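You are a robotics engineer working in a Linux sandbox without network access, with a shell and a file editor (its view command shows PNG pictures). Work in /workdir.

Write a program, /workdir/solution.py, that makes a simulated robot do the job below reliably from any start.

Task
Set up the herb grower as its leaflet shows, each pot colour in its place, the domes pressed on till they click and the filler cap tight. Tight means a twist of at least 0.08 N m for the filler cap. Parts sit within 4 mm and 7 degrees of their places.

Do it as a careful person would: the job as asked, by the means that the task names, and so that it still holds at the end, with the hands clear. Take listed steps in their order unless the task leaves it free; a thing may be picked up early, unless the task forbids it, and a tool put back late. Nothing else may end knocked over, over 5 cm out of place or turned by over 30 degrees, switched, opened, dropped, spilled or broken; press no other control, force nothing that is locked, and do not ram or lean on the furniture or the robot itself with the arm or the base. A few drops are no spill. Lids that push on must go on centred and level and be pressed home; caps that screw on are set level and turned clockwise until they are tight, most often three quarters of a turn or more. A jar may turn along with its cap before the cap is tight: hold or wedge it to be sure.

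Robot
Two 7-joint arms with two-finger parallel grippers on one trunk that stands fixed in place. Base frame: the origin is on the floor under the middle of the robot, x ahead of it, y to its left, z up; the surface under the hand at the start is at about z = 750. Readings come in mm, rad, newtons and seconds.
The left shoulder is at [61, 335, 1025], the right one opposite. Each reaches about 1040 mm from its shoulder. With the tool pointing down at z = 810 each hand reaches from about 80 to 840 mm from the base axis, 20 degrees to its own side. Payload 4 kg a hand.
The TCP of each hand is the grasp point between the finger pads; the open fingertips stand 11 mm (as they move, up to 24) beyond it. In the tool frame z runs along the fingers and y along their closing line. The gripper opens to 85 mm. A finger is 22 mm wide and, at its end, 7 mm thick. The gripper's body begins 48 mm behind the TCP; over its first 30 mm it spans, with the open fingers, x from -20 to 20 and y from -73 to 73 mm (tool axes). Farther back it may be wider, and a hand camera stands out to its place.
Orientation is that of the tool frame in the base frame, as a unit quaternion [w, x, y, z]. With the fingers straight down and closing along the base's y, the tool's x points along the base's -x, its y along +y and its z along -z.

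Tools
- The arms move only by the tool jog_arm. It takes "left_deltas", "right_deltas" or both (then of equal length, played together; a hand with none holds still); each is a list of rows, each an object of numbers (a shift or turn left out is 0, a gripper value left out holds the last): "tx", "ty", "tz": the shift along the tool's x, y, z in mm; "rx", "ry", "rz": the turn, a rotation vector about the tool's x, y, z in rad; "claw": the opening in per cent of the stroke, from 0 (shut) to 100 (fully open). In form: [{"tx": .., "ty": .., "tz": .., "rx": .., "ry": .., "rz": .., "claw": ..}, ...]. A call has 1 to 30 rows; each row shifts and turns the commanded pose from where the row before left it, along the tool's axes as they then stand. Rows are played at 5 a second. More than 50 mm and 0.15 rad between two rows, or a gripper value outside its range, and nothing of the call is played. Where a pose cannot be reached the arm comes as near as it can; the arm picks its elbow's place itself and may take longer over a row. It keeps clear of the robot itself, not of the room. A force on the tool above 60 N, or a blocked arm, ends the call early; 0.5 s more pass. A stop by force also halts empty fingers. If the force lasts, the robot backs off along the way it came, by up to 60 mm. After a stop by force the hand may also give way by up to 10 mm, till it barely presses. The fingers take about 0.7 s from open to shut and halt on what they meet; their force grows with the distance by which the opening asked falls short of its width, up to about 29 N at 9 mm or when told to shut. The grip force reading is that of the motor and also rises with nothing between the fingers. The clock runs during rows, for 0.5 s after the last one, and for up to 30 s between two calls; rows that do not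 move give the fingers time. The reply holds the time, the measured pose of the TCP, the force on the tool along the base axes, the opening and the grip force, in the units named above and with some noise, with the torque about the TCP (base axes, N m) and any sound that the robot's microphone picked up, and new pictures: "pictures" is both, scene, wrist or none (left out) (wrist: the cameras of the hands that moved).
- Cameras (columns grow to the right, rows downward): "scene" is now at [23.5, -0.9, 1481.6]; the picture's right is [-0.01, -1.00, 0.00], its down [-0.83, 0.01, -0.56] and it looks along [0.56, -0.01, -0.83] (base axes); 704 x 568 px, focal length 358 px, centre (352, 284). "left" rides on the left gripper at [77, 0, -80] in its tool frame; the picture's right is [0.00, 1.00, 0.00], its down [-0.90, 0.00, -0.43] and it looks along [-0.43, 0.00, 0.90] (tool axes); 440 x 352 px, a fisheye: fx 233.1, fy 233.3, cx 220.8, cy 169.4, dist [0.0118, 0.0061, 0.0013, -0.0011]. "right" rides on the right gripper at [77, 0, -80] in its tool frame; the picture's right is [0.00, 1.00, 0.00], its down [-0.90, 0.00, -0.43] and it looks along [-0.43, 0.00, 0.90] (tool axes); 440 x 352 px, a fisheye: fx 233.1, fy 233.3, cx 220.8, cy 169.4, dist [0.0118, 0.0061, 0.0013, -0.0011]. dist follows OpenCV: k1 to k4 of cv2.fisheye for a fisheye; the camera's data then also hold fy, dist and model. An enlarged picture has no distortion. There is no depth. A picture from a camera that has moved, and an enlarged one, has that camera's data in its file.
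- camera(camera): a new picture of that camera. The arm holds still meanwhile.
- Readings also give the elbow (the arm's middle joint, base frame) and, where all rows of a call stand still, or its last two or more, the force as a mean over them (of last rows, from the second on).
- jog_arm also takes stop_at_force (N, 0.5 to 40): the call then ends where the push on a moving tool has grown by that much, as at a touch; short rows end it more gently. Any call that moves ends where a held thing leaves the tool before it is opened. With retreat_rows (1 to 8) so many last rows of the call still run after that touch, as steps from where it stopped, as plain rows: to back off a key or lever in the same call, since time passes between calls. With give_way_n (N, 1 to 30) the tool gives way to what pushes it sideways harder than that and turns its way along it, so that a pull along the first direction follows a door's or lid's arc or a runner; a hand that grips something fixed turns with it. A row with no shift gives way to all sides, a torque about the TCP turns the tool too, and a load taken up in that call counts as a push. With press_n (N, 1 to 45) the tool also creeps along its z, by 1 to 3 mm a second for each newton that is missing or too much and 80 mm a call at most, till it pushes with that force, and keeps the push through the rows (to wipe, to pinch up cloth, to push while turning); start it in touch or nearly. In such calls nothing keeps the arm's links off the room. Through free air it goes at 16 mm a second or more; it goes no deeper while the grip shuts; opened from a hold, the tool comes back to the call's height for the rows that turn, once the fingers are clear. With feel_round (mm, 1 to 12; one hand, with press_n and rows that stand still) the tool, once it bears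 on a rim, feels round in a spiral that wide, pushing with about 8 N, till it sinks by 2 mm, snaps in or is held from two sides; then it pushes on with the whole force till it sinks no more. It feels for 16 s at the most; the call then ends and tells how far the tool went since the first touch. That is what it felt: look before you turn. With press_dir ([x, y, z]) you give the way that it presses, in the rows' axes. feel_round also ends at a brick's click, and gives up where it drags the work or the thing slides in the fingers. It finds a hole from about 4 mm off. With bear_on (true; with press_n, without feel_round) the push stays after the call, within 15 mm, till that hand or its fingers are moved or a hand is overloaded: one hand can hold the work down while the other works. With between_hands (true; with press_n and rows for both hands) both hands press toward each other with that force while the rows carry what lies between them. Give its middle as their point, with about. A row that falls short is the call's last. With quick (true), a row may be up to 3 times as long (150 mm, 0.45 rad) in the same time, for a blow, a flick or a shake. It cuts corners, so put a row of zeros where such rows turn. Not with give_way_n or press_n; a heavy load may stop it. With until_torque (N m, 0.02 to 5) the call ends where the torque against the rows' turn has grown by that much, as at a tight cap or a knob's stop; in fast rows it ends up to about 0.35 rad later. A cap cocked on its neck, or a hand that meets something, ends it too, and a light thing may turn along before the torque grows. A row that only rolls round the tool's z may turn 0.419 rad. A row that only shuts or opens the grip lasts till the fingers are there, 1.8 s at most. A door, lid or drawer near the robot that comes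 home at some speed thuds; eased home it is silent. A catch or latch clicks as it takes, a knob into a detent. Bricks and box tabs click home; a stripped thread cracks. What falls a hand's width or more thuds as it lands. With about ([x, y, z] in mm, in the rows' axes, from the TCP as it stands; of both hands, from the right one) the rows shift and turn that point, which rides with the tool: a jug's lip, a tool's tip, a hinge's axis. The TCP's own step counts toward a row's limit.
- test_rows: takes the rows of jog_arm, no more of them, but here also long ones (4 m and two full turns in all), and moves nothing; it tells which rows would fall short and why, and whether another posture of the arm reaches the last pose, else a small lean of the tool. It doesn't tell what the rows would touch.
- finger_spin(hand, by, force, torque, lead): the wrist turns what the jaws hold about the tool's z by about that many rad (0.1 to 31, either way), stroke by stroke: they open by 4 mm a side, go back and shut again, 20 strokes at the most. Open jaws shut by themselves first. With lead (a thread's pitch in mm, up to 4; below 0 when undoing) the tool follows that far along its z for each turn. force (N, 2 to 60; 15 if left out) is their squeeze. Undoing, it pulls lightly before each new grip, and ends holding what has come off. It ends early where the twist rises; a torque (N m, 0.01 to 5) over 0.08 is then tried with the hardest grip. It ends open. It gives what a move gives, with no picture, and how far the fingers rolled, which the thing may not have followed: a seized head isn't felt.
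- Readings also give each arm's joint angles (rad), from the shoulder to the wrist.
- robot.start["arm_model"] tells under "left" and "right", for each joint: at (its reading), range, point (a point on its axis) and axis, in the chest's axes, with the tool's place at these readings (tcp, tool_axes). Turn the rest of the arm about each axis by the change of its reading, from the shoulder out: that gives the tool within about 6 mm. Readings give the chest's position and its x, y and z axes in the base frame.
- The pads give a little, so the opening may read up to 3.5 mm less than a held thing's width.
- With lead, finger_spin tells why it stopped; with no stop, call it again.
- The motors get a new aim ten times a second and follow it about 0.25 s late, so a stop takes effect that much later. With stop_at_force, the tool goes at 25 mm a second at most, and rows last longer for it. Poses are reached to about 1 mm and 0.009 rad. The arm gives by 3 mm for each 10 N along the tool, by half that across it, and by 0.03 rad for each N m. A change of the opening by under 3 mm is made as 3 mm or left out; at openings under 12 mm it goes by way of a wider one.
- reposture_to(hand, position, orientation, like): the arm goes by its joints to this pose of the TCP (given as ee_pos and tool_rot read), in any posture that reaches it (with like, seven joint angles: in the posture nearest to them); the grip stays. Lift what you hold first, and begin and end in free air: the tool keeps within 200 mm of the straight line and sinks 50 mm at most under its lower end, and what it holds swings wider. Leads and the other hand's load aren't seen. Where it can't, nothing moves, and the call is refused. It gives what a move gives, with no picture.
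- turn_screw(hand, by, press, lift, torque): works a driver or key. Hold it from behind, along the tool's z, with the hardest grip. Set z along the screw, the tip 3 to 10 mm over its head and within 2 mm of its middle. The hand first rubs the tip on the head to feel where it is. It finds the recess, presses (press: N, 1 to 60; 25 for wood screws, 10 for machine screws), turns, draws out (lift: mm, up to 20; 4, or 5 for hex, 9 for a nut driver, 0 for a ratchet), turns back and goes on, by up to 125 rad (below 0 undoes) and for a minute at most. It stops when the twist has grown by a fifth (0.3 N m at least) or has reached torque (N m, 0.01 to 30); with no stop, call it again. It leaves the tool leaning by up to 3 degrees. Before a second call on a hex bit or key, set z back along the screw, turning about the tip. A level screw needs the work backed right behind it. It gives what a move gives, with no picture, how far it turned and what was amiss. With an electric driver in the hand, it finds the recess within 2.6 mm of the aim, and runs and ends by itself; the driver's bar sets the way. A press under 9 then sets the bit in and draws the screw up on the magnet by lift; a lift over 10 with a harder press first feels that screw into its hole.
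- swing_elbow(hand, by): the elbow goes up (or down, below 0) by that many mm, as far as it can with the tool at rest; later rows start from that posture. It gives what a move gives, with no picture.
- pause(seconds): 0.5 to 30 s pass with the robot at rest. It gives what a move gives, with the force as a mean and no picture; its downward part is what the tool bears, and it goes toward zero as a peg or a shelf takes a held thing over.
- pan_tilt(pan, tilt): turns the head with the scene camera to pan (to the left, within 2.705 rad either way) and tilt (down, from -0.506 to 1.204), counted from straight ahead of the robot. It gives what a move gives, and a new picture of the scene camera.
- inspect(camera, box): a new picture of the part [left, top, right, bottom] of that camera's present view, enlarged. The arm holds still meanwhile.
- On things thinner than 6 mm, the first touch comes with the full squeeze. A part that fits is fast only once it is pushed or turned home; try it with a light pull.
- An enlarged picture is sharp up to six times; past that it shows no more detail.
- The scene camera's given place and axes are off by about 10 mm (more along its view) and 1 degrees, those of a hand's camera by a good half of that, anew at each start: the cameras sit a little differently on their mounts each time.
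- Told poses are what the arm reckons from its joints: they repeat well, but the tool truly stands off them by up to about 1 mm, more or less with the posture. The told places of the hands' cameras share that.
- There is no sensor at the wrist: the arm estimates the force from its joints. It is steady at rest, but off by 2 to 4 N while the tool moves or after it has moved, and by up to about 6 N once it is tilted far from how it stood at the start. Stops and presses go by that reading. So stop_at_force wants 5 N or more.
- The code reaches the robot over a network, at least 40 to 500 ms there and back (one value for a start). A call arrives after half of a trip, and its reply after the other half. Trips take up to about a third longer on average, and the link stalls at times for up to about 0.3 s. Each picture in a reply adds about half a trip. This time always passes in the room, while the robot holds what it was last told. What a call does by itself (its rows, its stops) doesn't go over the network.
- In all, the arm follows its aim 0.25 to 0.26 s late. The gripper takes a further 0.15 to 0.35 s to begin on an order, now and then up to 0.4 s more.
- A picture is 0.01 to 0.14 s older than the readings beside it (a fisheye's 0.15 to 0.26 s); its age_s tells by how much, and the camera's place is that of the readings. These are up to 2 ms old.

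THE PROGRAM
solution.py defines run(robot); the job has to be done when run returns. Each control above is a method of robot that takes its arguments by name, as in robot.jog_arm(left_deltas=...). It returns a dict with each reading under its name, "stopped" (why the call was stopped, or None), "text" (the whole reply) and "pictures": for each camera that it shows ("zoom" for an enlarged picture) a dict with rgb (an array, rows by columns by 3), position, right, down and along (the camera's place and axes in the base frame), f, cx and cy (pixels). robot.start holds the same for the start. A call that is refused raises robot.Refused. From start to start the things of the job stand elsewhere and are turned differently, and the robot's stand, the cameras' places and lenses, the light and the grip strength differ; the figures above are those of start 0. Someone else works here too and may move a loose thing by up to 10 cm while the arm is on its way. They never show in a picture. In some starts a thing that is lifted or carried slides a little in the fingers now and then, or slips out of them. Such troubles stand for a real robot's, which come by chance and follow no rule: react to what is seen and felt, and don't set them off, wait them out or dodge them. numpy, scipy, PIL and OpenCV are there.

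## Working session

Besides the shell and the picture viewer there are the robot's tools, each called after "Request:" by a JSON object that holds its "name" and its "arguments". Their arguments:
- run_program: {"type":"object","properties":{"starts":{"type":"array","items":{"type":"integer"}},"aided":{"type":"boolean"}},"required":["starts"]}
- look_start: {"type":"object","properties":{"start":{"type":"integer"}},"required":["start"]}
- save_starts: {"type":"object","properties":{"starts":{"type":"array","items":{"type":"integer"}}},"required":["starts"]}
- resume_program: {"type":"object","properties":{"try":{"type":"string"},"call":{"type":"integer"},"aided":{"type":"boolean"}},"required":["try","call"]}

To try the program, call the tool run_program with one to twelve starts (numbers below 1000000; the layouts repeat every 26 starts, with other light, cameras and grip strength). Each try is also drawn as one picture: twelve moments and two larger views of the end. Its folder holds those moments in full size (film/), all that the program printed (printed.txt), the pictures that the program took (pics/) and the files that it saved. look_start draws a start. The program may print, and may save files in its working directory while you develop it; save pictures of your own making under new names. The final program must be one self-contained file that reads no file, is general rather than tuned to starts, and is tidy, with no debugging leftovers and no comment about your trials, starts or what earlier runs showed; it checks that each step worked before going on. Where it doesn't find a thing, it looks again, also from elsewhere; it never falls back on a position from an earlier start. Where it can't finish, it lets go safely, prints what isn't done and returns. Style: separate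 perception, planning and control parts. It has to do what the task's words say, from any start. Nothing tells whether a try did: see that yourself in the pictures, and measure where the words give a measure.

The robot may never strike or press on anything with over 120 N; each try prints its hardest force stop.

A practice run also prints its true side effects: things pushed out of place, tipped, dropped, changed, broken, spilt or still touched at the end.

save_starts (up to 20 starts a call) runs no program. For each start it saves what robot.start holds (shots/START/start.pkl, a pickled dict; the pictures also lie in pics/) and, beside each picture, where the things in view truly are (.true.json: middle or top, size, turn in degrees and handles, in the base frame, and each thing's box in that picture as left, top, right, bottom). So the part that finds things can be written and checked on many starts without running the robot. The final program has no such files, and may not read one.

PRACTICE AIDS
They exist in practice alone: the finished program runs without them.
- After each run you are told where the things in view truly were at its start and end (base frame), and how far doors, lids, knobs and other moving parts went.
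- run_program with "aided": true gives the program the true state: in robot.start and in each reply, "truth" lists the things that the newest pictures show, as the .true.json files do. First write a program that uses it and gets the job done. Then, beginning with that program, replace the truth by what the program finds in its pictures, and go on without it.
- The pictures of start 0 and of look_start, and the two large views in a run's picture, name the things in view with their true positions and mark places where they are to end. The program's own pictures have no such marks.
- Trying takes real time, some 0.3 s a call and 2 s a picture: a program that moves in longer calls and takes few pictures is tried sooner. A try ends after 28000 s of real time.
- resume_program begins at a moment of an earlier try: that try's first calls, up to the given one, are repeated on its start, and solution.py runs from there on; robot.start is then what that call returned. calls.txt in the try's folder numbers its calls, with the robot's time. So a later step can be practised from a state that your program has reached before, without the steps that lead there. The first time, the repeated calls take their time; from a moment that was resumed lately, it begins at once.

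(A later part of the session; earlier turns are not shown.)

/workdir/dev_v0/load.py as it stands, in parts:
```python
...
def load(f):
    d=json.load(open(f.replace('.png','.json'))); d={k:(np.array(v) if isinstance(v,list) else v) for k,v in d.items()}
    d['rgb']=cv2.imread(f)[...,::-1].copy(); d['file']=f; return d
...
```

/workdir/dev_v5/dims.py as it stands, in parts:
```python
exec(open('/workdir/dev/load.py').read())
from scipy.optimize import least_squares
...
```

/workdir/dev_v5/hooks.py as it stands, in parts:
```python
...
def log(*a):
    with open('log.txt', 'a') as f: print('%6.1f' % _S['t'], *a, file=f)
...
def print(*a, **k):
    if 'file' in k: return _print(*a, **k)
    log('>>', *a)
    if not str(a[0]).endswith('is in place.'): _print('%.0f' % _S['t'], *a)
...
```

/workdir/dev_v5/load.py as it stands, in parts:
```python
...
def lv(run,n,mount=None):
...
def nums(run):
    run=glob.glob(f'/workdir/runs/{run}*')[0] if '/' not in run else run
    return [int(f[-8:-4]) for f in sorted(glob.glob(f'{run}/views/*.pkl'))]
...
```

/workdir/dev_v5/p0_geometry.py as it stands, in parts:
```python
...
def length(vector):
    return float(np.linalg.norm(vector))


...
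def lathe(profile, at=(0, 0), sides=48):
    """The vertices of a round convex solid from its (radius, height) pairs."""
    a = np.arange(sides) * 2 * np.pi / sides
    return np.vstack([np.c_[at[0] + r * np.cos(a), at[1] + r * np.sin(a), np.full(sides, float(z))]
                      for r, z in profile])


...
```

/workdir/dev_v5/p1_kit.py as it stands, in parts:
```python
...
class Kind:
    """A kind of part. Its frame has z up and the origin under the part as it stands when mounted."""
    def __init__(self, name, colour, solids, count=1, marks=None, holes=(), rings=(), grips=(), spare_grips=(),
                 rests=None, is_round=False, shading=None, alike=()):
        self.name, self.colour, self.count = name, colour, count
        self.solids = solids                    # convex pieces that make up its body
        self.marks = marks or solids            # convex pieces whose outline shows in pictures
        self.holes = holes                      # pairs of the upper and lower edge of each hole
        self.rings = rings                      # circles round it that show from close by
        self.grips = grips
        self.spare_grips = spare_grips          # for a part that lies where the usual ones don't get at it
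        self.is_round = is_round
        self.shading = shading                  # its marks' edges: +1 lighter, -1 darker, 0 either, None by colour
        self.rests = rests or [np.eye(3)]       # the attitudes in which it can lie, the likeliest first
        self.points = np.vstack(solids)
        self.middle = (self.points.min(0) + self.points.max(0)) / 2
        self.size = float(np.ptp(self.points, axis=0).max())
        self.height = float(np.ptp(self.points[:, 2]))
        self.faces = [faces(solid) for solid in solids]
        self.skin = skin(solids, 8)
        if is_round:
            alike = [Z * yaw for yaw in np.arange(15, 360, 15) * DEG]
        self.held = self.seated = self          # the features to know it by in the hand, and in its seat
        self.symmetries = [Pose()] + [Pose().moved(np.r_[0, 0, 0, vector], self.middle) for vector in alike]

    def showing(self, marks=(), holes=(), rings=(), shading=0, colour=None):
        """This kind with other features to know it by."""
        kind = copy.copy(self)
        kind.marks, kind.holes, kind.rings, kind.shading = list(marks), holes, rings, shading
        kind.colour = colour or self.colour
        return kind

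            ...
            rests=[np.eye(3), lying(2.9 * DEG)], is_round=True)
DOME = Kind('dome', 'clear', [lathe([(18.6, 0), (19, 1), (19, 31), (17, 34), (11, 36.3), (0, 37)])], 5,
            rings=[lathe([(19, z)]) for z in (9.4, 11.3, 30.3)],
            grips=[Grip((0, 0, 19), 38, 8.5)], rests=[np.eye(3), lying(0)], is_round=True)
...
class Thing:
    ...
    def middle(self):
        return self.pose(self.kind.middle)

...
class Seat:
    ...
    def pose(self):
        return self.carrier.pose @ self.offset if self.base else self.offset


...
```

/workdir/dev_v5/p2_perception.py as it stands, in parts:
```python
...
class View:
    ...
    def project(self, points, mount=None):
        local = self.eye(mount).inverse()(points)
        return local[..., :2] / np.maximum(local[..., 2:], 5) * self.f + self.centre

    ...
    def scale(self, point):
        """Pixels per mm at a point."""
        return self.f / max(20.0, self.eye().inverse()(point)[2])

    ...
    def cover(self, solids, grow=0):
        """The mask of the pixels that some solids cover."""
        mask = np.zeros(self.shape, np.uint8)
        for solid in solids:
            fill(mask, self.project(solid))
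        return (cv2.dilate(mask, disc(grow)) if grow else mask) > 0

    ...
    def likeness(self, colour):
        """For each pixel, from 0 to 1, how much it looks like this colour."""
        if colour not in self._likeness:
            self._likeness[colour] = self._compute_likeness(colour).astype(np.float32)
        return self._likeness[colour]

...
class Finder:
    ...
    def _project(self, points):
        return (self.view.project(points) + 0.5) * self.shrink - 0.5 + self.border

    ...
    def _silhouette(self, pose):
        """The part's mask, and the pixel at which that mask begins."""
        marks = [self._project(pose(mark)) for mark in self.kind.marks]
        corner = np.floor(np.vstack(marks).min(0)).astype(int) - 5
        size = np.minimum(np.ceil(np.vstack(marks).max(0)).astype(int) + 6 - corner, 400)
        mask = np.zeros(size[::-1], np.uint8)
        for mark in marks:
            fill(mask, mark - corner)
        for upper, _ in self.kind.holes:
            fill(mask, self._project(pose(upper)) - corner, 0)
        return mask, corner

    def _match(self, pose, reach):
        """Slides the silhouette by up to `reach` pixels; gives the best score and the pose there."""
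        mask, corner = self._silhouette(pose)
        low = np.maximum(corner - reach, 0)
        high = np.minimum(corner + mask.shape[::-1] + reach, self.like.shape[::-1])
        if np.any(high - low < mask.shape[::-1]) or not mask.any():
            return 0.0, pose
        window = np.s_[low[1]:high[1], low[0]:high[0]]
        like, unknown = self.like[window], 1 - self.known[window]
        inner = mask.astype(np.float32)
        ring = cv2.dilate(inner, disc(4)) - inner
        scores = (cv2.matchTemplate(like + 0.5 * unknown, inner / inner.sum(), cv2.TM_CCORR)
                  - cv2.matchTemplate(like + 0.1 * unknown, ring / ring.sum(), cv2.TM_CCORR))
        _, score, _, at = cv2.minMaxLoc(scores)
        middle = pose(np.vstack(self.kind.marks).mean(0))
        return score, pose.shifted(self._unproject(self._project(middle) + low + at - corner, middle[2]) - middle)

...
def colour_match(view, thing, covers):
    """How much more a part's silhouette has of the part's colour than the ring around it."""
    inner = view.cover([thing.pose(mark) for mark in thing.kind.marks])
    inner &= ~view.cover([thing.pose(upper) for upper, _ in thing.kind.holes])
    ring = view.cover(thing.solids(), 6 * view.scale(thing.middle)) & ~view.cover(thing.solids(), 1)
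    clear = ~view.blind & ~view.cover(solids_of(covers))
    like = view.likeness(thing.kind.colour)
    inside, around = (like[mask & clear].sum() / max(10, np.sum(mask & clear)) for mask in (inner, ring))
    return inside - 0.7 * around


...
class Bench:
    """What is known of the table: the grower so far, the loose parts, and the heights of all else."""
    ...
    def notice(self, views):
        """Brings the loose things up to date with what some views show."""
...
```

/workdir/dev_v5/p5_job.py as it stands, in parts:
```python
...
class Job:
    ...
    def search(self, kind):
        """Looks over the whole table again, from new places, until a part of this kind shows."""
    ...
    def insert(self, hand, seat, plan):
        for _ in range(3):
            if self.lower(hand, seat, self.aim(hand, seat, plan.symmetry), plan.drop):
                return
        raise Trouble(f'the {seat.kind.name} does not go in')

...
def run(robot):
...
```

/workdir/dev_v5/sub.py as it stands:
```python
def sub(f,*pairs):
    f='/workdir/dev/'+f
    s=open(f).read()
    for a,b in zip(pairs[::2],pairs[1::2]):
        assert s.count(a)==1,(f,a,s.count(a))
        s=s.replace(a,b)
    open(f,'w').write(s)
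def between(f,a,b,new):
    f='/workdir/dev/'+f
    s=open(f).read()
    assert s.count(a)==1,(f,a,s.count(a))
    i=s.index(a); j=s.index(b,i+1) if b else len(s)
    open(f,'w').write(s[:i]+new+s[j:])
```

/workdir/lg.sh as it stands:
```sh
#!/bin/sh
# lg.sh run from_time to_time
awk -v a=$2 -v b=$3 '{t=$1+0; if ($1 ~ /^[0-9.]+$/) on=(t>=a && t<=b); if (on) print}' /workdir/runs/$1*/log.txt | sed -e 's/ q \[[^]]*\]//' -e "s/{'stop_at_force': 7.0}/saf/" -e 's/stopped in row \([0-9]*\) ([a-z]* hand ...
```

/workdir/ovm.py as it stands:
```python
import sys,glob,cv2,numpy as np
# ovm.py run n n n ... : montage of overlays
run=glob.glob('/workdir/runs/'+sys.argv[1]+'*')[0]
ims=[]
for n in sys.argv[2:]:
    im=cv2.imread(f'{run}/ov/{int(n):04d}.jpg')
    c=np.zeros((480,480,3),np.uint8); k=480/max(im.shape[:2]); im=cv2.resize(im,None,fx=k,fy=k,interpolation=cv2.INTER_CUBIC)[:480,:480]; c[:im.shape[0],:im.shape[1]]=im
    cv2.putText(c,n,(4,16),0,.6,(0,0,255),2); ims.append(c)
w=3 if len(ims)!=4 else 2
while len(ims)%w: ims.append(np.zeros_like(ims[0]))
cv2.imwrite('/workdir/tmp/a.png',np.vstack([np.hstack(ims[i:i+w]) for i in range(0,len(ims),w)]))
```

```bash
cd /workdir; cat > t31.py <<'E'
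exec(open('dev/load.py').read())
import re,multiprocessing as mp
def truth(run):
    """places at which domes were really seen from close by before a grasp"""
    out=[]
    L=open(run+'/log.txt').read().split('\n')
    for i,l in enumerate(L):
        m=re.search(r'plan dome \[\s*([-\d.]+)\s+([-\d.]+)',l)
        if m and any(re.search(r'fit \d+ dome q (0.[6-9]|1)',k) for k in L[i+1:i+5]) and 'notice' not in L[i+2]:
            p=np.array([float(m.group(1)),float(m.group(2))])
            if not any(length(p-q)<100 and 0 for q in out) and not any(length(p-q)<15 for q in out): out.append(p)
    return out
def do(run):
    N=nums(run); V=[lv(run,n) for n in N[:8]]; b=Bench(lv(run,N[14]).built[0]); b.notice(V)
    D=sorted([t for t in b.loose if t.kind is DOME],key=lambda t:-t.score); T=truth(run)
    s=' '.join('%s%.2f%s'%('*' if any(length(t.middle[:2]-p)<12 for p in T) else '',t.score,'' if t.upright else 'L') for t in D)
    miss=[p for p in T if not any(length(t.middle[:2]-p)<12 for t in D)]
    return '%s %s  miss %s'%(run[-11:],s,miss)
if __name__=='__main__':
    runs=sorted(glob.glob('/workdir/runs/01[89]_*'))
    with mp.Pool(2) as p: print('\n'.join(p.map(do,runs)))
E
time python3 t31.py; python3 - <<'E'
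exec(open('/workdir/dev/load.py').read())
ims=[]
for n,x,y in ((280,693,36),(307,693,36),(310,693,36),(313,693,36),(329,702,-19),(332,702,-19),(393,711,76)):
    v=lv('019_start41',n); p=np.array([x,y,768.5]); u=v.project(p); s=v.scale(p); h=int(45*s)
    im=cv2.getRectSubPix(np.ascontiguousarray(v.raw[...,::-1]),(2*h,2*h),tuple(map(float,u)))
    lk=cv2.getRectSubPix((v.likeness('clear')*255).astype(np.uint8),(2*h,2*h),tuple(map(float,u)))
    im=np.vstack([cv2.resize(im,(200,200)),cv2.cvtColor(cv2.resize(lk,(200,200)),cv2.COLOR_GRAY2BGR)]); cv2.putText(im,str(n),(4,16),0,.6,(0,0,255),2); ims.append(im)
cv2.imwrite('/workdir/tmp/a.png',np.hstack(ims))
E
```

```text
018_start32 *0.86 *0.82 *0.79 *0.76 *0.75 0.70  miss []
018_start33 *0.90 *0.82 *0.81 *0.78 *0.72 0.72 0.65L  miss []
018_start34 *0.84 *0.79 *0.77 *0.76 *0.76 0.71 0.69L  miss [array([ 348.2, -287. ])]
018_start36 *0.84 *0.79 *0.79 *0.76 0.74 *0.73 0.54L  miss []
018_start38 *0.94 *0.80 *0.78 *0.78 0.74 *0.72 0.72  miss []
018_start39 *0.89 *0.87 *0.83 *0.82 *0.79 0.75  miss [array([ 790.3, -372.8])]
018_start40 *0.83 *0.81 *0.80 0.78 *0.76 *0.76  miss []
018_start43 *0.85 *0.85 *0.81 *0.78 0.77 0.73L *0.71  miss []
018_start45 0.84 *0.84 *0.83 *0.81 *0.81 0.77 0.63L  miss [array([ 368.4, -247.1])]
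018_start48 *0.94 *0.89 *0.86 0.83 *0.82 *0.79 0.55L  miss []
018_start49 *0.93 *0.89 *0.84 *0.82 *0.80 0.73  miss []
018_start51 *0.82 *0.81 *0.81 *0.79 *0.78 0.73 0.60L  miss []
019_start26 *0.83 *0.82 *0.79 *0.79 *0.76 0.71 0.55L  miss []
019_start27 *0.88 *0.86 *0.85 *0.84 *0.80 0.75 0.72L  miss []
019_start28 *0.87 *0.87 *0.86 *0.81 *0.76 0.56L  miss []
019_start29 0.83 0.83 0.82 0.81 0.77 0.73  miss []
019_start30 *0.86 *0.83 *0.82 *0.78 *0.77 0.62 0.53L  miss []
019_start31 *0.88 *0.86 *0.81 *0.81 *0.68 0.57L  miss []
019_start35 *0.88 *0.87 *0.85 *0.83 *0.80  miss []
019_start37 *0.84 *0.82 *0.80 0.75 *0.74 *0.71 0.65L  miss []
019_start41 *0.84 *0.83 *0.81 *0.80 *0.79 0.55L  miss [array([693.6,  35.9]), array([702.4, -19.4]), array([710.9,  76.6])]
019_start42 *0.83 *0.80 *0.77 *0.74 *0.74 0.73 0.66L  miss [array([580.7, 209.1])]
019_start44 *0.89 *0.79 *0.78 *0.77 0.73 0.65L  miss [array([357.9,  -5. ])]
019_start50 *0.84 *0.82 *0.80 *0.79 *0.75 0.74  miss [array([ 620.8, -270.3])]
real	3m53.742s
user	7m36.297s
sys	0m0.728s
```

View /workdir/tmp/a.png

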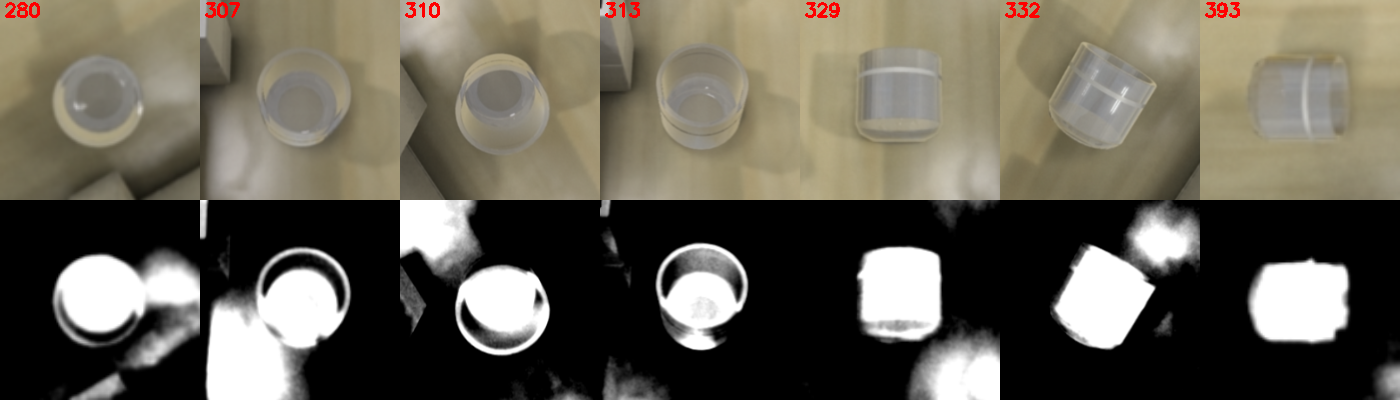

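```bash
cd /workdir; python3 - <<'E'
import sys; sys.path.insert(0,'dev')
from sub import *
sub('p1_kit.py','''                 rests=None, is_round=False, shading=None, alike=()):''','''                 rests=None, is_round=False, shading=None, alike=(), crown=None):''',
'''        self.grips = grips
''','''        self.crown = crown                      # the piece that alone has its colour while it stands upright
        self.grips = grips
''','''    def showing(self, marks=()''','''    def patches(self, pose):
        """The convex pieces that show in its colour when it is in this pose, in the base frame."""
        return [pose(piece) for piece in ([self.crown] if self.crown is not None and pose.R[2, 2] > 0.9 else self.marks)]

    def showing(self, marks=()''',
'''DOME = Kind('dome', 'clear', [lathe([(18.6, 0), (19, 1), (19, 31), (17, 34), (11, 36.3), (0, 37)])], 5,
''','''DOME_CROWN = [(19, 31), (17, 34), (11, 36.3), (0, 37)]
DOME = Kind('dome', 'clear', [lathe([(18.6, 0), (19, 1)] + DOME_CROWN)], 5, crown=lathe(DOME_CROWN),
''')
sub('p2_perception.py','marks = [self._project(pose(mark)) for mark in self.kind.marks]','marks = [self._project(patch) for patch in self.kind.patches(pose)]',
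'''        middle = pose(np.vstack(self.kind.marks).mean(0))
        return score''','''        middle = np.vstack(self.kind.patches(pose)).mean(0)
        return score''','''            middle = pose(np.vstack(self.kind.marks).mean(0))
            yield''','''            middle = np.vstack(self.kind.patches(pose)).mean(0)
            yield''','inner = view.cover([thing.pose(mark) for mark in thing.kind.marks])','inner = view.cover(thing.kind.patches(thing.pose))')
E
time python3 t31.py
```

```text
018_start32 *0.92 *0.90 *0.87 *0.85 *0.84 0.66L  miss []
018_start33 *0.93 *0.90 *0.89 *0.86 *0.79 0.77 0.64L  miss []
018_start34 *0.87 *0.86 *0.84 *0.84 *0.81 0.69L 0.68L  miss [array([ 348.2, -287. ])]
018_start36 *0.92 *0.87 *0.87 *0.86 *0.77 0.68 0.61L 0.54L  miss []
018_start38 *0.94 *0.90 *0.87 *0.86 *0.83 0.62L 0.52 0.51L  miss []
018_start39 *0.98 *0.93 *0.90 *0.88 *0.87 0.62L  miss [array([ 790.3, -372.8])]
018_start40 *0.91 *0.91 *0.89 *0.86 *0.83 0.58L 0.51  miss []
018_start43 *0.92 *0.91 *0.89 *0.86 *0.79 0.73L 0.73L  miss []
018_start45 *0.93 0.91 *0.90 *0.87 *0.87 0.63L 0.60L  miss [array([ 368.4, -247.1])]
018_start48 *0.96 *0.92 *0.90 *0.87 *0.86 0.75L 0.61 0.55L  miss []
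018_start49 *0.96 *0.93 *0.90 *0.90 *0.89 0.57  miss []
018_start51 *0.87 *0.87 *0.87 *0.87 *0.86 0.69L 0.60L 0.52  miss []
019_start26 *0.89 *0.88 *0.87 *0.85 *0.84 0.69L 0.55L 0.51  miss []
019_start27 *0.95 *0.94 *0.92 *0.90 *0.87 0.72L 0.67L  miss []
019_start28 *0.95 *0.91 *0.90 *0.90 *0.83 0.56L  miss []
019_start29 0.91 0.90 0.90 0.89 0.85 0.71L 0.51  miss []
019_start30 *0.92 *0.92 *0.88 *0.86 *0.86 0.56L 0.53L  miss []
019_start31 *0.94 *0.93 *0.89 *0.88 *0.77 0.57L  miss []
019_start35 *0.97 *0.91 *0.90 *0.90 *0.88  miss []
019_start37 *0.90 *0.89 *0.88 *0.81 *0.78 0.67L 0.65L  miss []
019_start41 *0.92 *0.89 *0.88 *0.88 *0.86 0.55L  miss [array([693.6,  35.9]), array([702.4, -19.4]), array([710.9,  76.6])]
019_start42 *0.88 *0.88 *0.84 *0.83 *0.83 0.67L 0.66L  miss [array([580.7, 209.1])]
019_start44 *0.94 *0.91 *0.88 *0.87 *0.86 0.67L 0.65L 0.61L  miss []
019_start50 *0.90 *0.90 *0.88 *0.87 *0.84 0.75 0.70L 0.50  miss [array([ 620.8, -270.3])]
real	4m5.756s
user	8m3.914s
sys	0m0.831s
```

```bash
cd /workdir; ./lg.sh 019_start31 690 870 210 | grep -vE "^ +[a-z]"; ./lg.sh 019_start28 935 1010 210 | grep -vE "^ +[a-z]"
```

```text
 692.3 #396 r 22 [ 522.6 -182.5 890.2] yaw 30 tilt 0 F [0.6, 0.8, 0.4] g 29.2 
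 692.3 fit 397 filler cap q 0.91 moved [-0.3 0.6 -0. ] [0. 0. 0.] 
 692.3 fit 397 filler cap q 0.94 moved [0.1 0.8 0.6] [0. 0.1 0. ] 
 692.3 fit 397 pot deck q 0.99 moved [-0.3 -0. -0. ] [ 0. -0. -0.] true-err [ 0. 1.4 -0. ] tilt 0 yaw -90.0
 692.3 fit 397 pot deck q 1.00 moved [-0.4 -0.2 -0.8] [ 0. -0. -0.] true-err [-0.3 1.2 -0.8] tilt 0 yaw -90.0
 694.3 #398 r 3 [ 521.5 -183.7 871.3] yaw 30 tilt 0 F [-0.4, 1.2, -0.3] g 29.2 
 696.3 #399 r 6 {'stop_at_force': 7} [ 520.6 -184.3 859.4] yaw 30 tilt 1 F [1.7, 1.4, -1.8] g 29.2 
 697.8 #400 r 2 {'stop_at_force': 7} [ 521.9 -184.4 859.2] yaw 30 tilt 0 F [0.8, 0.5, 0.1] g 29.2 TOUCH2 
 699.5 #401 r 5 {'press_n': 10} [ 521.9 -184.4 859.1] yaw 30 tilt 0 F [-1.4, -0.7, 9.8] g 29.2 
 700.8 #402 r 3 [ 521.9 -184.4 859.1] yaw 30 tilt 0 F [-0.5, -0.2, 6.2] g 29.2 
 761.0 #403 fing r 0 {'by': 16, 'force': 25, 'torque': 0.16, 'lead': 2.8} [ 521.1 -183.2 855.5] yaw -99 tilt -0 F [-0.6, 0.8, -0.1] g 43.6 {'fingers rolled': 12.165, 'strokes': 6} the twist at the wrist rose to
 773.2 #404 fing r 0 {'by': 16, 'force': 25, 'torque': 0.16, 'lead': 2.8} [ 520.7 -183.2 855.7] yaw -102 tilt -0 F [0.4, 0.9, 1.2] g 44.6 {'fingers rolled': 0.017, 'strokes': 2} the twist at the wrist rose to t
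 774.5 #405 r 3 [ 520.2 -183.2 900.6] yaw -102 tilt -0 F [0.0, 1.4, 0.0] g 44.6 
 776.4 #407 r 4 [ 521. -169.4 895.6] yaw -90 tilt -0 F [-0.8, 0.0, 1.2] g 85.0 
 776.4 fit 408 pot deck q 0.21 moved [ 1.5 -0.6 -0. ] [-0. -0. -0.4] true-err [-4.4 1.8 -0. ] tilt 0 yaw -93.0
 776.4 fit 408 filler cap q 1.00 moved [0.1 0.9 0.5] [ 0.2 -0.1 -0. ] 
 776.4 >> The filler cap is in place.
 776.4 == state 408 before level float 18
 776.4 plan level float [ 844.9 -547.2 790. ] 0.7s cost 3.0 side -1 pick [ 837.8 -543.1 832.2] yaw 150 tilt -35 gap 41 drop 0.0 -> seat [515.3 14.2 856.2] yaw 135 tilt -35
 784.6 #410 r 30 [ 751.8 -472.7 895.8] yaw 125 tilt -28 F [-0.3, 0.3, 1.5] g 85.0 
 786.5 #411 r 6 [ 778.5 -507.8 875.1] yaw 150 tilt -35 F [-0.4, 0.5, 0.2] g 85.0 
 786.5 notice [412] 0.2s level float [ 845.7 -547.4 790. ] 0.85
 786.5 fit 412 level float q 0.98 moved [ 0. -0. -0.] [-0. -0. 0.] true-err [-0.3 -0.4 -0. ] tilt 0 yaw 168.0
 786.5 plan level float [ 845.7 -547.4 790. ] 0.5s cost 3.0 side -1 pick [ 838.6 -543.3 832.2] yaw 150 tilt -35 gap 41 drop 0.0 -> seat [515.3 14.2 856.2] yaw 135 tilt -35
 790.0 #414 r 4 [ 839.2 -543.8 870.7] yaw 150 tilt -35 F [-1.2, 1.6, -0.2] g 41.0 
 790.0 fit 415 level float q 0.98 moved [-0.7 0.4 -0. ] [-0. -0. -0.] true-err [-1. 0. -0.] tilt 0 yaw 168.0
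 793.2 #416 r 10 {'stop_at_force': 7} [ 838. -543.3 832.1] yaw 150 tilt -35 F [-0.2, 1.7, 2.4] g 41.0 
 794.6 #417 r 1 [ 838.5 -543.6 832.3] yaw 150 tilt -35 F [-0.3, 1.3, 1.9] g 14.8 
 801.7 #419 r 30 [548.7 -48.4 966. ] yaw 137 tilt -35 F [0.8, 1.4, 0.8] g 14.8 
 803.8 #420 r 7 [511.9 13.3 929.1] yaw 135 tilt -35 F [0.6, 1.0, 0.6] g 14.8 
 803.8 fit 421 level float q 0.57 moved [ 0.4 -0.6 0. ] [-0. 0.1 0. ] true-err [ 0.4 -1.4 -0.2] tilt 0 yaw 153.0
 803.8 fit 421 level float q 0.69 moved [ 0.1 -0.1 0.1] [-0.1 0.2 0. ] true-err [-0.1 -0.7 0.4] tilt 0 yaw 153.0
 803.8 fit 421 pot deck q 0.19 moved [-0. -0. 0.] [0. 0. 0.] true-err [-3.5 3.3 -0. ] tilt 0 yaw -93.0
 803.8 fit 421 pot deck q 0.19 moved [-0. -0. -0.] [-0. 0. 0.] true-err [-3.5 3.3 -0. ] tilt 0 yaw -93.0
 803.8 >> Putting the level float back: the place for the level float is not where it was.
 811.6 #423 r 30 [ 797. -470.9 853.8] yaw 148 tilt -35 F [-0.4, 1.3, -0.2] g 14.8 
 813.6 #424 r 6 [ 838.3 -542.3 848.9] yaw 150 tilt -35 F [0.0, 0.5, -0.8] g 14.8 
 816.5 #425 r 10 {'stop_at_force': 7} [ 838.5 -542.4 831.5] yaw 150 tilt -35 F [-0.5, 0.6, 1.4] g 14.8 TOUCH10 
 817.9 #426 r 1 [ 837.4 -541.9 831.7] yaw 150 tilt -35 F [-0.6, 0.4, 0.8] g 26.3 
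 819.2 #427 r 3 [ 837.4 -542.1 872.2] yaw 150 tilt -35 F [0.6, 1.0, 0.3] g 26.3 
 825.4 #429 r 25 [ 467.3 -89.6 1046.2] yaw 0 tilt 40 F [1.0, 1.1, -1.6] g 85.0 
 825.4 fit 430 pot deck q 0.96 moved [-1.9 0.9 -0. ] [0. 0. 0.7] true-err [ 0.1 -0.8 -0. ] tilt 0 yaw -93.0
 825.4 fit 430 pot deck q 0.97 moved [ 0.1 -0. -0.5] [0. 0. 0.] true-err [ 0.2 -0.8 -0.5] tilt 0 yaw -93.0
 829.7 #432 r 6 [479.7 8. 910.2] yaw 0 tilt 40 F [0.8, 0.7, -0.8] g 85.3 
 829.7 fit 433 pot deck q 0.97 moved [ 0.3 -0. 0. ] [ 0. -0. -0.] true-err [ 0.5 -0.8 -0. ] tilt 0 yaw -93.0
 829.7 fit 433 level float q 0.06 moved [ 1.3 -0.6 0.7] [0.2 0.4 0. ] 
 834.4 #435 r 15 [533.3 -56. 900.4] yaw 90 tilt 50 F [0.0, 1.5, -1.5] g 85.3 
 834.4 fit 436 pot deck q 1.00 moved [-0.5 0.6 0. ] [-0. -0. 0.] true-err [-0. -0.2 -0. ] tilt 0 yaw -93.0
 834.4 fit 436 level float q 0.11 moved [0.9 1. 0.1] [-0.1 0.2 0. ] 
 834.4 plan level float [ 846.5 -547.2 790. ] 0.5s cost 3.1 side -1 pick [ 838.3 -547.2 832.2] yaw 0 tilt 35 gap 41 drop 3.7 -> seat [532.3 -0. 856.2] yaw 87 tilt 35
 839.6 #438 r 16 [ 793.2 -546.7 892.8] yaw 0 tilt 35 F [0.2, 1.8, 0.1] g 85.3 
 839.6 notice [439] 0.4s level float [ 844.5 -545.5 790. ] 0.93
 843.9 #441 r 12 [ 810.8 -486.5 837.6] yaw -60 tilt 55 F [-0.6, 0.4, 0.3] g 85.3 
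 847.2 #444 r 9 [ 815.2 -528. 865.9] yaw -30 tilt 25 F [0.2, 1.0, -0.2] g 85.3 
 847.2 study [439, 442, 445] 3.6s level float [ 844.5 -545.5 790. ] -> [ 844.3 -545.5 790. ] tilt 0 bottom 750.0 0.93 true-err [ 0.3 -0.5 -0. ] tilt 0 yaw 165.0
 847.2 plan level float [ 844.3 -545.5 790. ] 0.4s cost 3.2 side -1 pick [ 835.4 -547.9 831.7] yaw 15 tilt 40 gap 41 drop 10.0 -> seat [535.3 -0.6 855.7] yaw 107 tilt 40
 854.5 #447 r 9 [ 835. -548.7 869.1] yaw 15 tilt 40 F [1.2, 1.4, -0.6] g 41.8 
 854.5 fit 448 level float q 1.00 moved [-0.3 0.1 0. ] [ 0. -0. 0.] true-err [-0. -0.5 0. ] tilt 0 yaw 165.0
 857.7 #449 r 10 {'stop_at_force': 7} [ 835.2 -547.3 831.2] yaw 15 tilt 40 F [1.0, 2.3, 0.1] g 41.8 
 859.2 #450 r 1 [ 836. -547.1 831.4] yaw 15 tilt 40 F [1.3, 2.1, -1.2] g 14.8 
 866.5 #452 r 30 [556.2 -45.2 966.7] yaw 99 tilt 37 F [1.5, 0.9, -0.4] g 14.8 
 868.4 #453 r 6 [532.3 -0.8 929.2] yaw 107 tilt 40 F [-0.2, 1.8, 0.3] g 14.8 
 868.4 fit 454 level float q 1.00 moved [ 0. -0.2 0. ] [ 0. 0. -0.] true-err [-0. -0.5 -0.2] tilt 1 yaw -103.0
 868.4 fit 454 level float q 0.85 moved [0.1 0. 0.7] [0.3 0.1 0. ] true-err [ 0.2 -0.7 0.5] tilt 1 yaw -103.0
 868.4 fit 454 pot deck q 0.00 moved [0. 0. 0.] [0. 0. 0.] true-err [-0. -0.2 -0. ] tilt 0 yaw -93.0
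 868.4 fit 454 pot deck q 0.00 moved [0. 0. 0.] [0. 0. 0.] true-err [-0. -0.2 -0. ] tilt 0 yaw -93.0
 935.7 #456 l 9 [500. 314.5 937.2] yaw -90 tilt 40 F [-2.3, 1.4, 0.2] g 85.1 
 935.7 notice [457] 0.3s lamp pole [500. 228.9 756. ] tilt 90 0.70
 935.7 plan lamp pole [500. 228.9 756. ] 0.2s cost 3.7 side 1 pick [499.6 295.5 774.3] yaw -90 tilt 55 gap 46 drop 0.0 -> seat [631.6 -89.8 941.3] yaw 179 tilt -35
 939.4 #459 l 6 [499. 295.1 799.6] yaw -90 tilt 55 F [-2.4, 1.8, 0.5] g 46.4 
 939.4 fit 460 lamp pole q 0.55 moved [ 0.2 -0.1 0. ] [ 0. 0. -0.2] true-err [ 0.2 -0.2 -0. ] tilt 90 yaw -180.0
 942.3 #461 l 7 {'stop_at_force': 7} [500. 295.9 773.7] yaw -90 tilt 55 F [-3.8, 1.2, 1.2] g 46.4 
 943.9 #462 l 1 [499.9 296.1 773.6] yaw -90 tilt 55 F [-3.7, 0.4, 1.2] g 20.0 
 950.9 #464 l 28 [ 632.6 -89.8 1007.2] yaw -180 tilt -35 F [-2.5, 0.4, -1.1] g 20.0 
 950.9 fit 465 lamp pole q 0.88 moved [ 0.1 -0.2 -0.1] [ 0. -0.1 0. ] true-err [ 0.8 -0.2 -0.4] tilt 180 yaw 90.0
 950.9 fit 465 lamp pole q 0.93 moved [ 0.3 -0.3 0.5] [-0.1 0.4 0. ] true-err [ 1.7 -0.4 -0.5] tilt 180 yaw 90.0
 950.9 fit 465 tank q 0.52 moved [-0.2 0.1 -0. ] [-0. -0. 0.] 
 950.9 fit 465 tank q 0.50 moved [ 0. 0. -0.1] [-0. -0. 0.] 
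 950.9 >> Putting the lamp pole back: the place for the lamp pole is not where it was.
 958.7 #467 l 28 [499.4 298. 790.7] yaw -90 tilt 55 F [-2.8, 2.5, 0.0] g 20.0 
 961.8 #468 l 11 {'stop_at_force': 7} [499.7 296.8 773.7] yaw -90 tilt 56 F [-2.8, 0.4, 1.0] g 20.0 TOUCH11 
 963.3 #469 l 1 [499.7 296.8 773.6] yaw -90 tilt 56 F [-2.7, 0.4, 0.6] g 31.2 
 964.8 #470 l 3 [499.7 296.4 813.7] yaw -90 tilt 55 F [-2.8, 0.5, 1.4] g 31.2 
 969.3 #472 l 13 [ 481.8 -41.2 1047.5] yaw -30 tilt 40 F [-2.6, 0.7, -0.8] g 85.1 
 969.3 fit 473 pot deck q 0.90 moved [-0.1 -0.3 -0. ] [ 0. 0. -0.1] true-err [ 0.1 -0.6 -0. ] tilt 0 yaw -90.0
 969.3 fit 473 pot deck q 0.93 moved [ 0.1 0.1 -1.1] [-0. 0. 0.] true-err [ 0.3 -0.5 -1.1] tilt 0 yaw -90.0
 969.3 plan lamp pole [500. 228.9 756.4] 3.3s cost 0.9 side 1 pick [500. 228.9 775.6] yaw -90 tilt 0 gap 46 drop 0.0 -> STOP [500. 230.2 775.1] yaw -90 tilt -0
 978.8 #475 l 12 [500.2 176.4 948.5] yaw -90 tilt 0 F [-0.1, -0.7, 0.4] g 85.1 
 978.8 notice [476] 0.4s lamp pole [499.3 229.3 756.4] tilt 90 0.93
 978.8 plan lamp pole [499.3 229.3 756.4] 3.2s cost 0.9 side 1 pick [499.3 229.3 775.6] yaw -90 tilt 0 gap 46 drop 0.0 -> STOP [419.9 150.2 775.1] yaw -120 tilt -0
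 985.7 #478 l 6 [498.5 229.1 801.4] yaw -90 tilt 0 F [-1.8, -0.5, 1.5] g 46.4 
 985.7 fit 479 lamp pole q 0.53 moved [-0.2 -0. -0. ] [-0. -0. -0.4] true-err [-1. -0.7 0.4] tilt 90 yaw -180.0
 988.7 #480 l 7 {'stop_at_force': 7} [499.4 229. 775.7] yaw -90 tilt -0 F [-0.9, -0.3, 1.3] g 46.4 
 991.0 #481 l 1 [499.6 229.3 776.1] yaw -90 tilt -0 F [-1.0, -0.2, 1.1] g 20.0 
 994.1 #483 l 9 [419.7 150.8 790.3] yaw -120 tilt -0 F [-1.1, -0.8, 1.5] g 20.0 
 996.8 #484 l 10 {'stop_at_force': 7} [420.5 149.4 775.8] yaw -120 tilt -0 F [-0.7, 0.2, 2.8] g 20.0 TOUCH9 
 998.3 #485 l 1 [420.6 149.5 775.8] yaw -120 tilt -0 F [-0.5, 0.4, 2.3] g 31.2 
 999.8 #486 l 3 [420. 149.3 815.4] yaw -120 tilt -0 F [-1.0, -0.5, 0.6] g 31.2 
 999.8 plan lamp pole [420.7 149.5 756. ] 0.2s cost 3.7 side 1 pick [454.2 207. 774.1] yaw -120 tilt 55 gap 46 drop 0.0 -> seat [631.6 -90.3 941.2] yaw 180 tilt -35
1003.5 #488 l 11 [484.5 260.2 910.7] yaw -121 tilt 55 F [-2.4, 0.4, 2.0] g 85.1 
1003.5 notice [489] 0.5s lamp pole [420. 149.5 756. ] tilt 90 0.92
1003.5 plan lamp pole [420. 149.5 756. ] 0.2s cost 3.7 side 1 pick [453.3 207.1 774.1] yaw -120 tilt 55 gap 46 drop 0.0 -> seat [631.6 -90.3 941.2] yaw 180 tilt -35
1007.3 #491 l 6 [453.2 207.4 798.8] yaw -120 tilt 55 F [-2.6, -0.6, 1.8] g 46.4 
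1007.3 fit 492 lamp pole q 0.54 moved [-0.6 -0.4 -0. ] [ 0. 0. -0.3] true-err [-1.6 -0.9 -0. ] tilt 90 yaw 150.0
```

```bash
cd /workdir; python3 ovm.py 019_start31 408 421 454; cp tmp/a.png tmp/b.png; grep -n "fit 49[0-9] tank\|fit 50[0-9] tank" runs/019_start28/log.txt; python3 ovm.py 019_start28 465 497 460; python3 -c "
import cv2,numpy as np
cv2.imwrite('/workdir/tmp/a.png',np.vstack([cv2.imread('/workdir/tmp/b.png'),cv2.imread('/workdir/tmp/a.png')]))"; for r in runs/019_*; do echo -n "${r: -2}: "; grep -E "fit [0-9]+ tank q" $r/log.txt | awk '{printf "%s ", $6}'; echo -n " | float mouth "; grep -A2 -E "fit [0-9]+ level float q" $r/log.txt | grep -E "pot deck" | awk '{printf "%s ", $7}';  echo -n " | after cap "; grep -B1 -E "fit [0-9]+ filler cap q" $r/log.txt | grep -E "pot deck" | sed 's/.*deck q//' | tr '\n' ' '; echo; done
```

```text
580:1019.3     fit 497 tank q 0.62 moved [-0.  -0.5 -0. ] [ 0.  0. -0.] 
581:1019.3     fit 497 tank q 0.62 moved [ 0.  -0.1 -0.1] [-0.  0.  0.] 
26: 0.98 0.96 0.97 0.97 0.94 0.96 0.80 0.80  | float mouth 0.97 0.97  | after cap  1.00 moved [ 1.6 -0.5 -0. ] [-0.   0.  -1.6] true-err [-0.8 -1.   0. ] tilt 0 yaw -91.0 
27: 0.81 0.87 0.88 0.98 0.89 0.96 0.91 0.91  | float mouth 1.00 1.00  | after cap  1.00 moved [-0.6  0.2  0. ] [ 0.   0.  -0.1] true-err [-1.1  0.6  0. ] tilt 0 yaw -90.0 
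28: 0.20 0.96 0.30 1.00 1.00 0.92 0.92 0.52 0.50 0.62 0.62  | float mouth 1.00 1.00  | after cap  1.00 moved [-0.6 -0.2  0. ] [ 0.   0.  -0.4] true-err [ 0.2  0.7 -0. ] tilt 0 yaw -90.0 
29: 0.33 0.95 0.97 0.97 0.99 0.99  | float mouth  | after cap 
30: 0.32 0.89 0.31 1.00 0.99 1.00 1.00 0.90 0.79  | float mouth 0.90 0.90  | after cap  1.00 moved [-0.5 -0.7  0. ] [ 0.   0.  -0.1] true-err [ 0.6 -0.3  0. ] tilt 0 yaw -90.0 
31: 0.38 0.97 0.95 0.97 0.98 0.98 0.93 0.93  | float mouth 0.19 0.19 1.00 0.00 0.00  | after cap  0.21 moved [ 1.5 -0.6 -0. ] [-0.  -0.  -0.4] true-err [-4.4  1.8 -0. ] tilt 0 yaw -93.0 
35: 0.65 0.17 0.33 0.37 0.36 0.23 0.97 0.94 0.99 0.99 0.64 0.64  | float mouth 1.00 1.00  | after cap  1.00 moved [ 0.1 -1.7 -0. ] [ 0.   0.  -0.1] true-err [-0.3 -0.6  0. ] tilt 0 yaw -90.0 
37: 0.97 0.92 0.99 0.81 1.00 1.00 0.75 0.75  | float mouth 1.00 1.00  | after cap  1.00 moved [ 0.  -1.8 -0. ] [0. 0. 0.] true-err [-0.6 -0.8 -0. ] tilt 0 yaw -90.0 
41: 0.99 0.94 0.95 0.84 0.96 0.99 0.71 0.75  | float mouth 1.00 1.00  | after cap  1.00 moved [-1.1 -0.3  0. ] [ 0.   0.  -0.2] true-err [-0.5  0.7  0.1] tilt 0 yaw -91.0 
42: 0.93 0.96 0.96 0.99 0.93 1.00 0.88 0.85  | float mouth 0.93 0.93  | after cap  1.00 moved [-0.3 -0.5 -0. ] [ 0.   0.  -0.4] true-err [-0.5  0.7 -0.1] tilt 0 yaw -90.0 
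44: 0.89 0.85 0.75 0.96 0.90 0.98 0.94 0.94 0.91 0.88 0.75 0.75  | float mouth 1.00 1.00  | after cap  1.00 moved [-0.9 -0.7  0. ] [0.  0.  0.2] true-err [ 0.1 -0.4 -0. ] tilt 0 yaw -90.0 
50: 0.40 0.97 0.96 0.90 0.99 0.99 0.97 1.00  | float mouth 0.97 0.97  | after cap  0.99 moved [-0.3 -0.4  0. ] [-0. -0. -0.] true-err [-0.4  0.3 -0. ] tilt 0 yaw -90.0 
```

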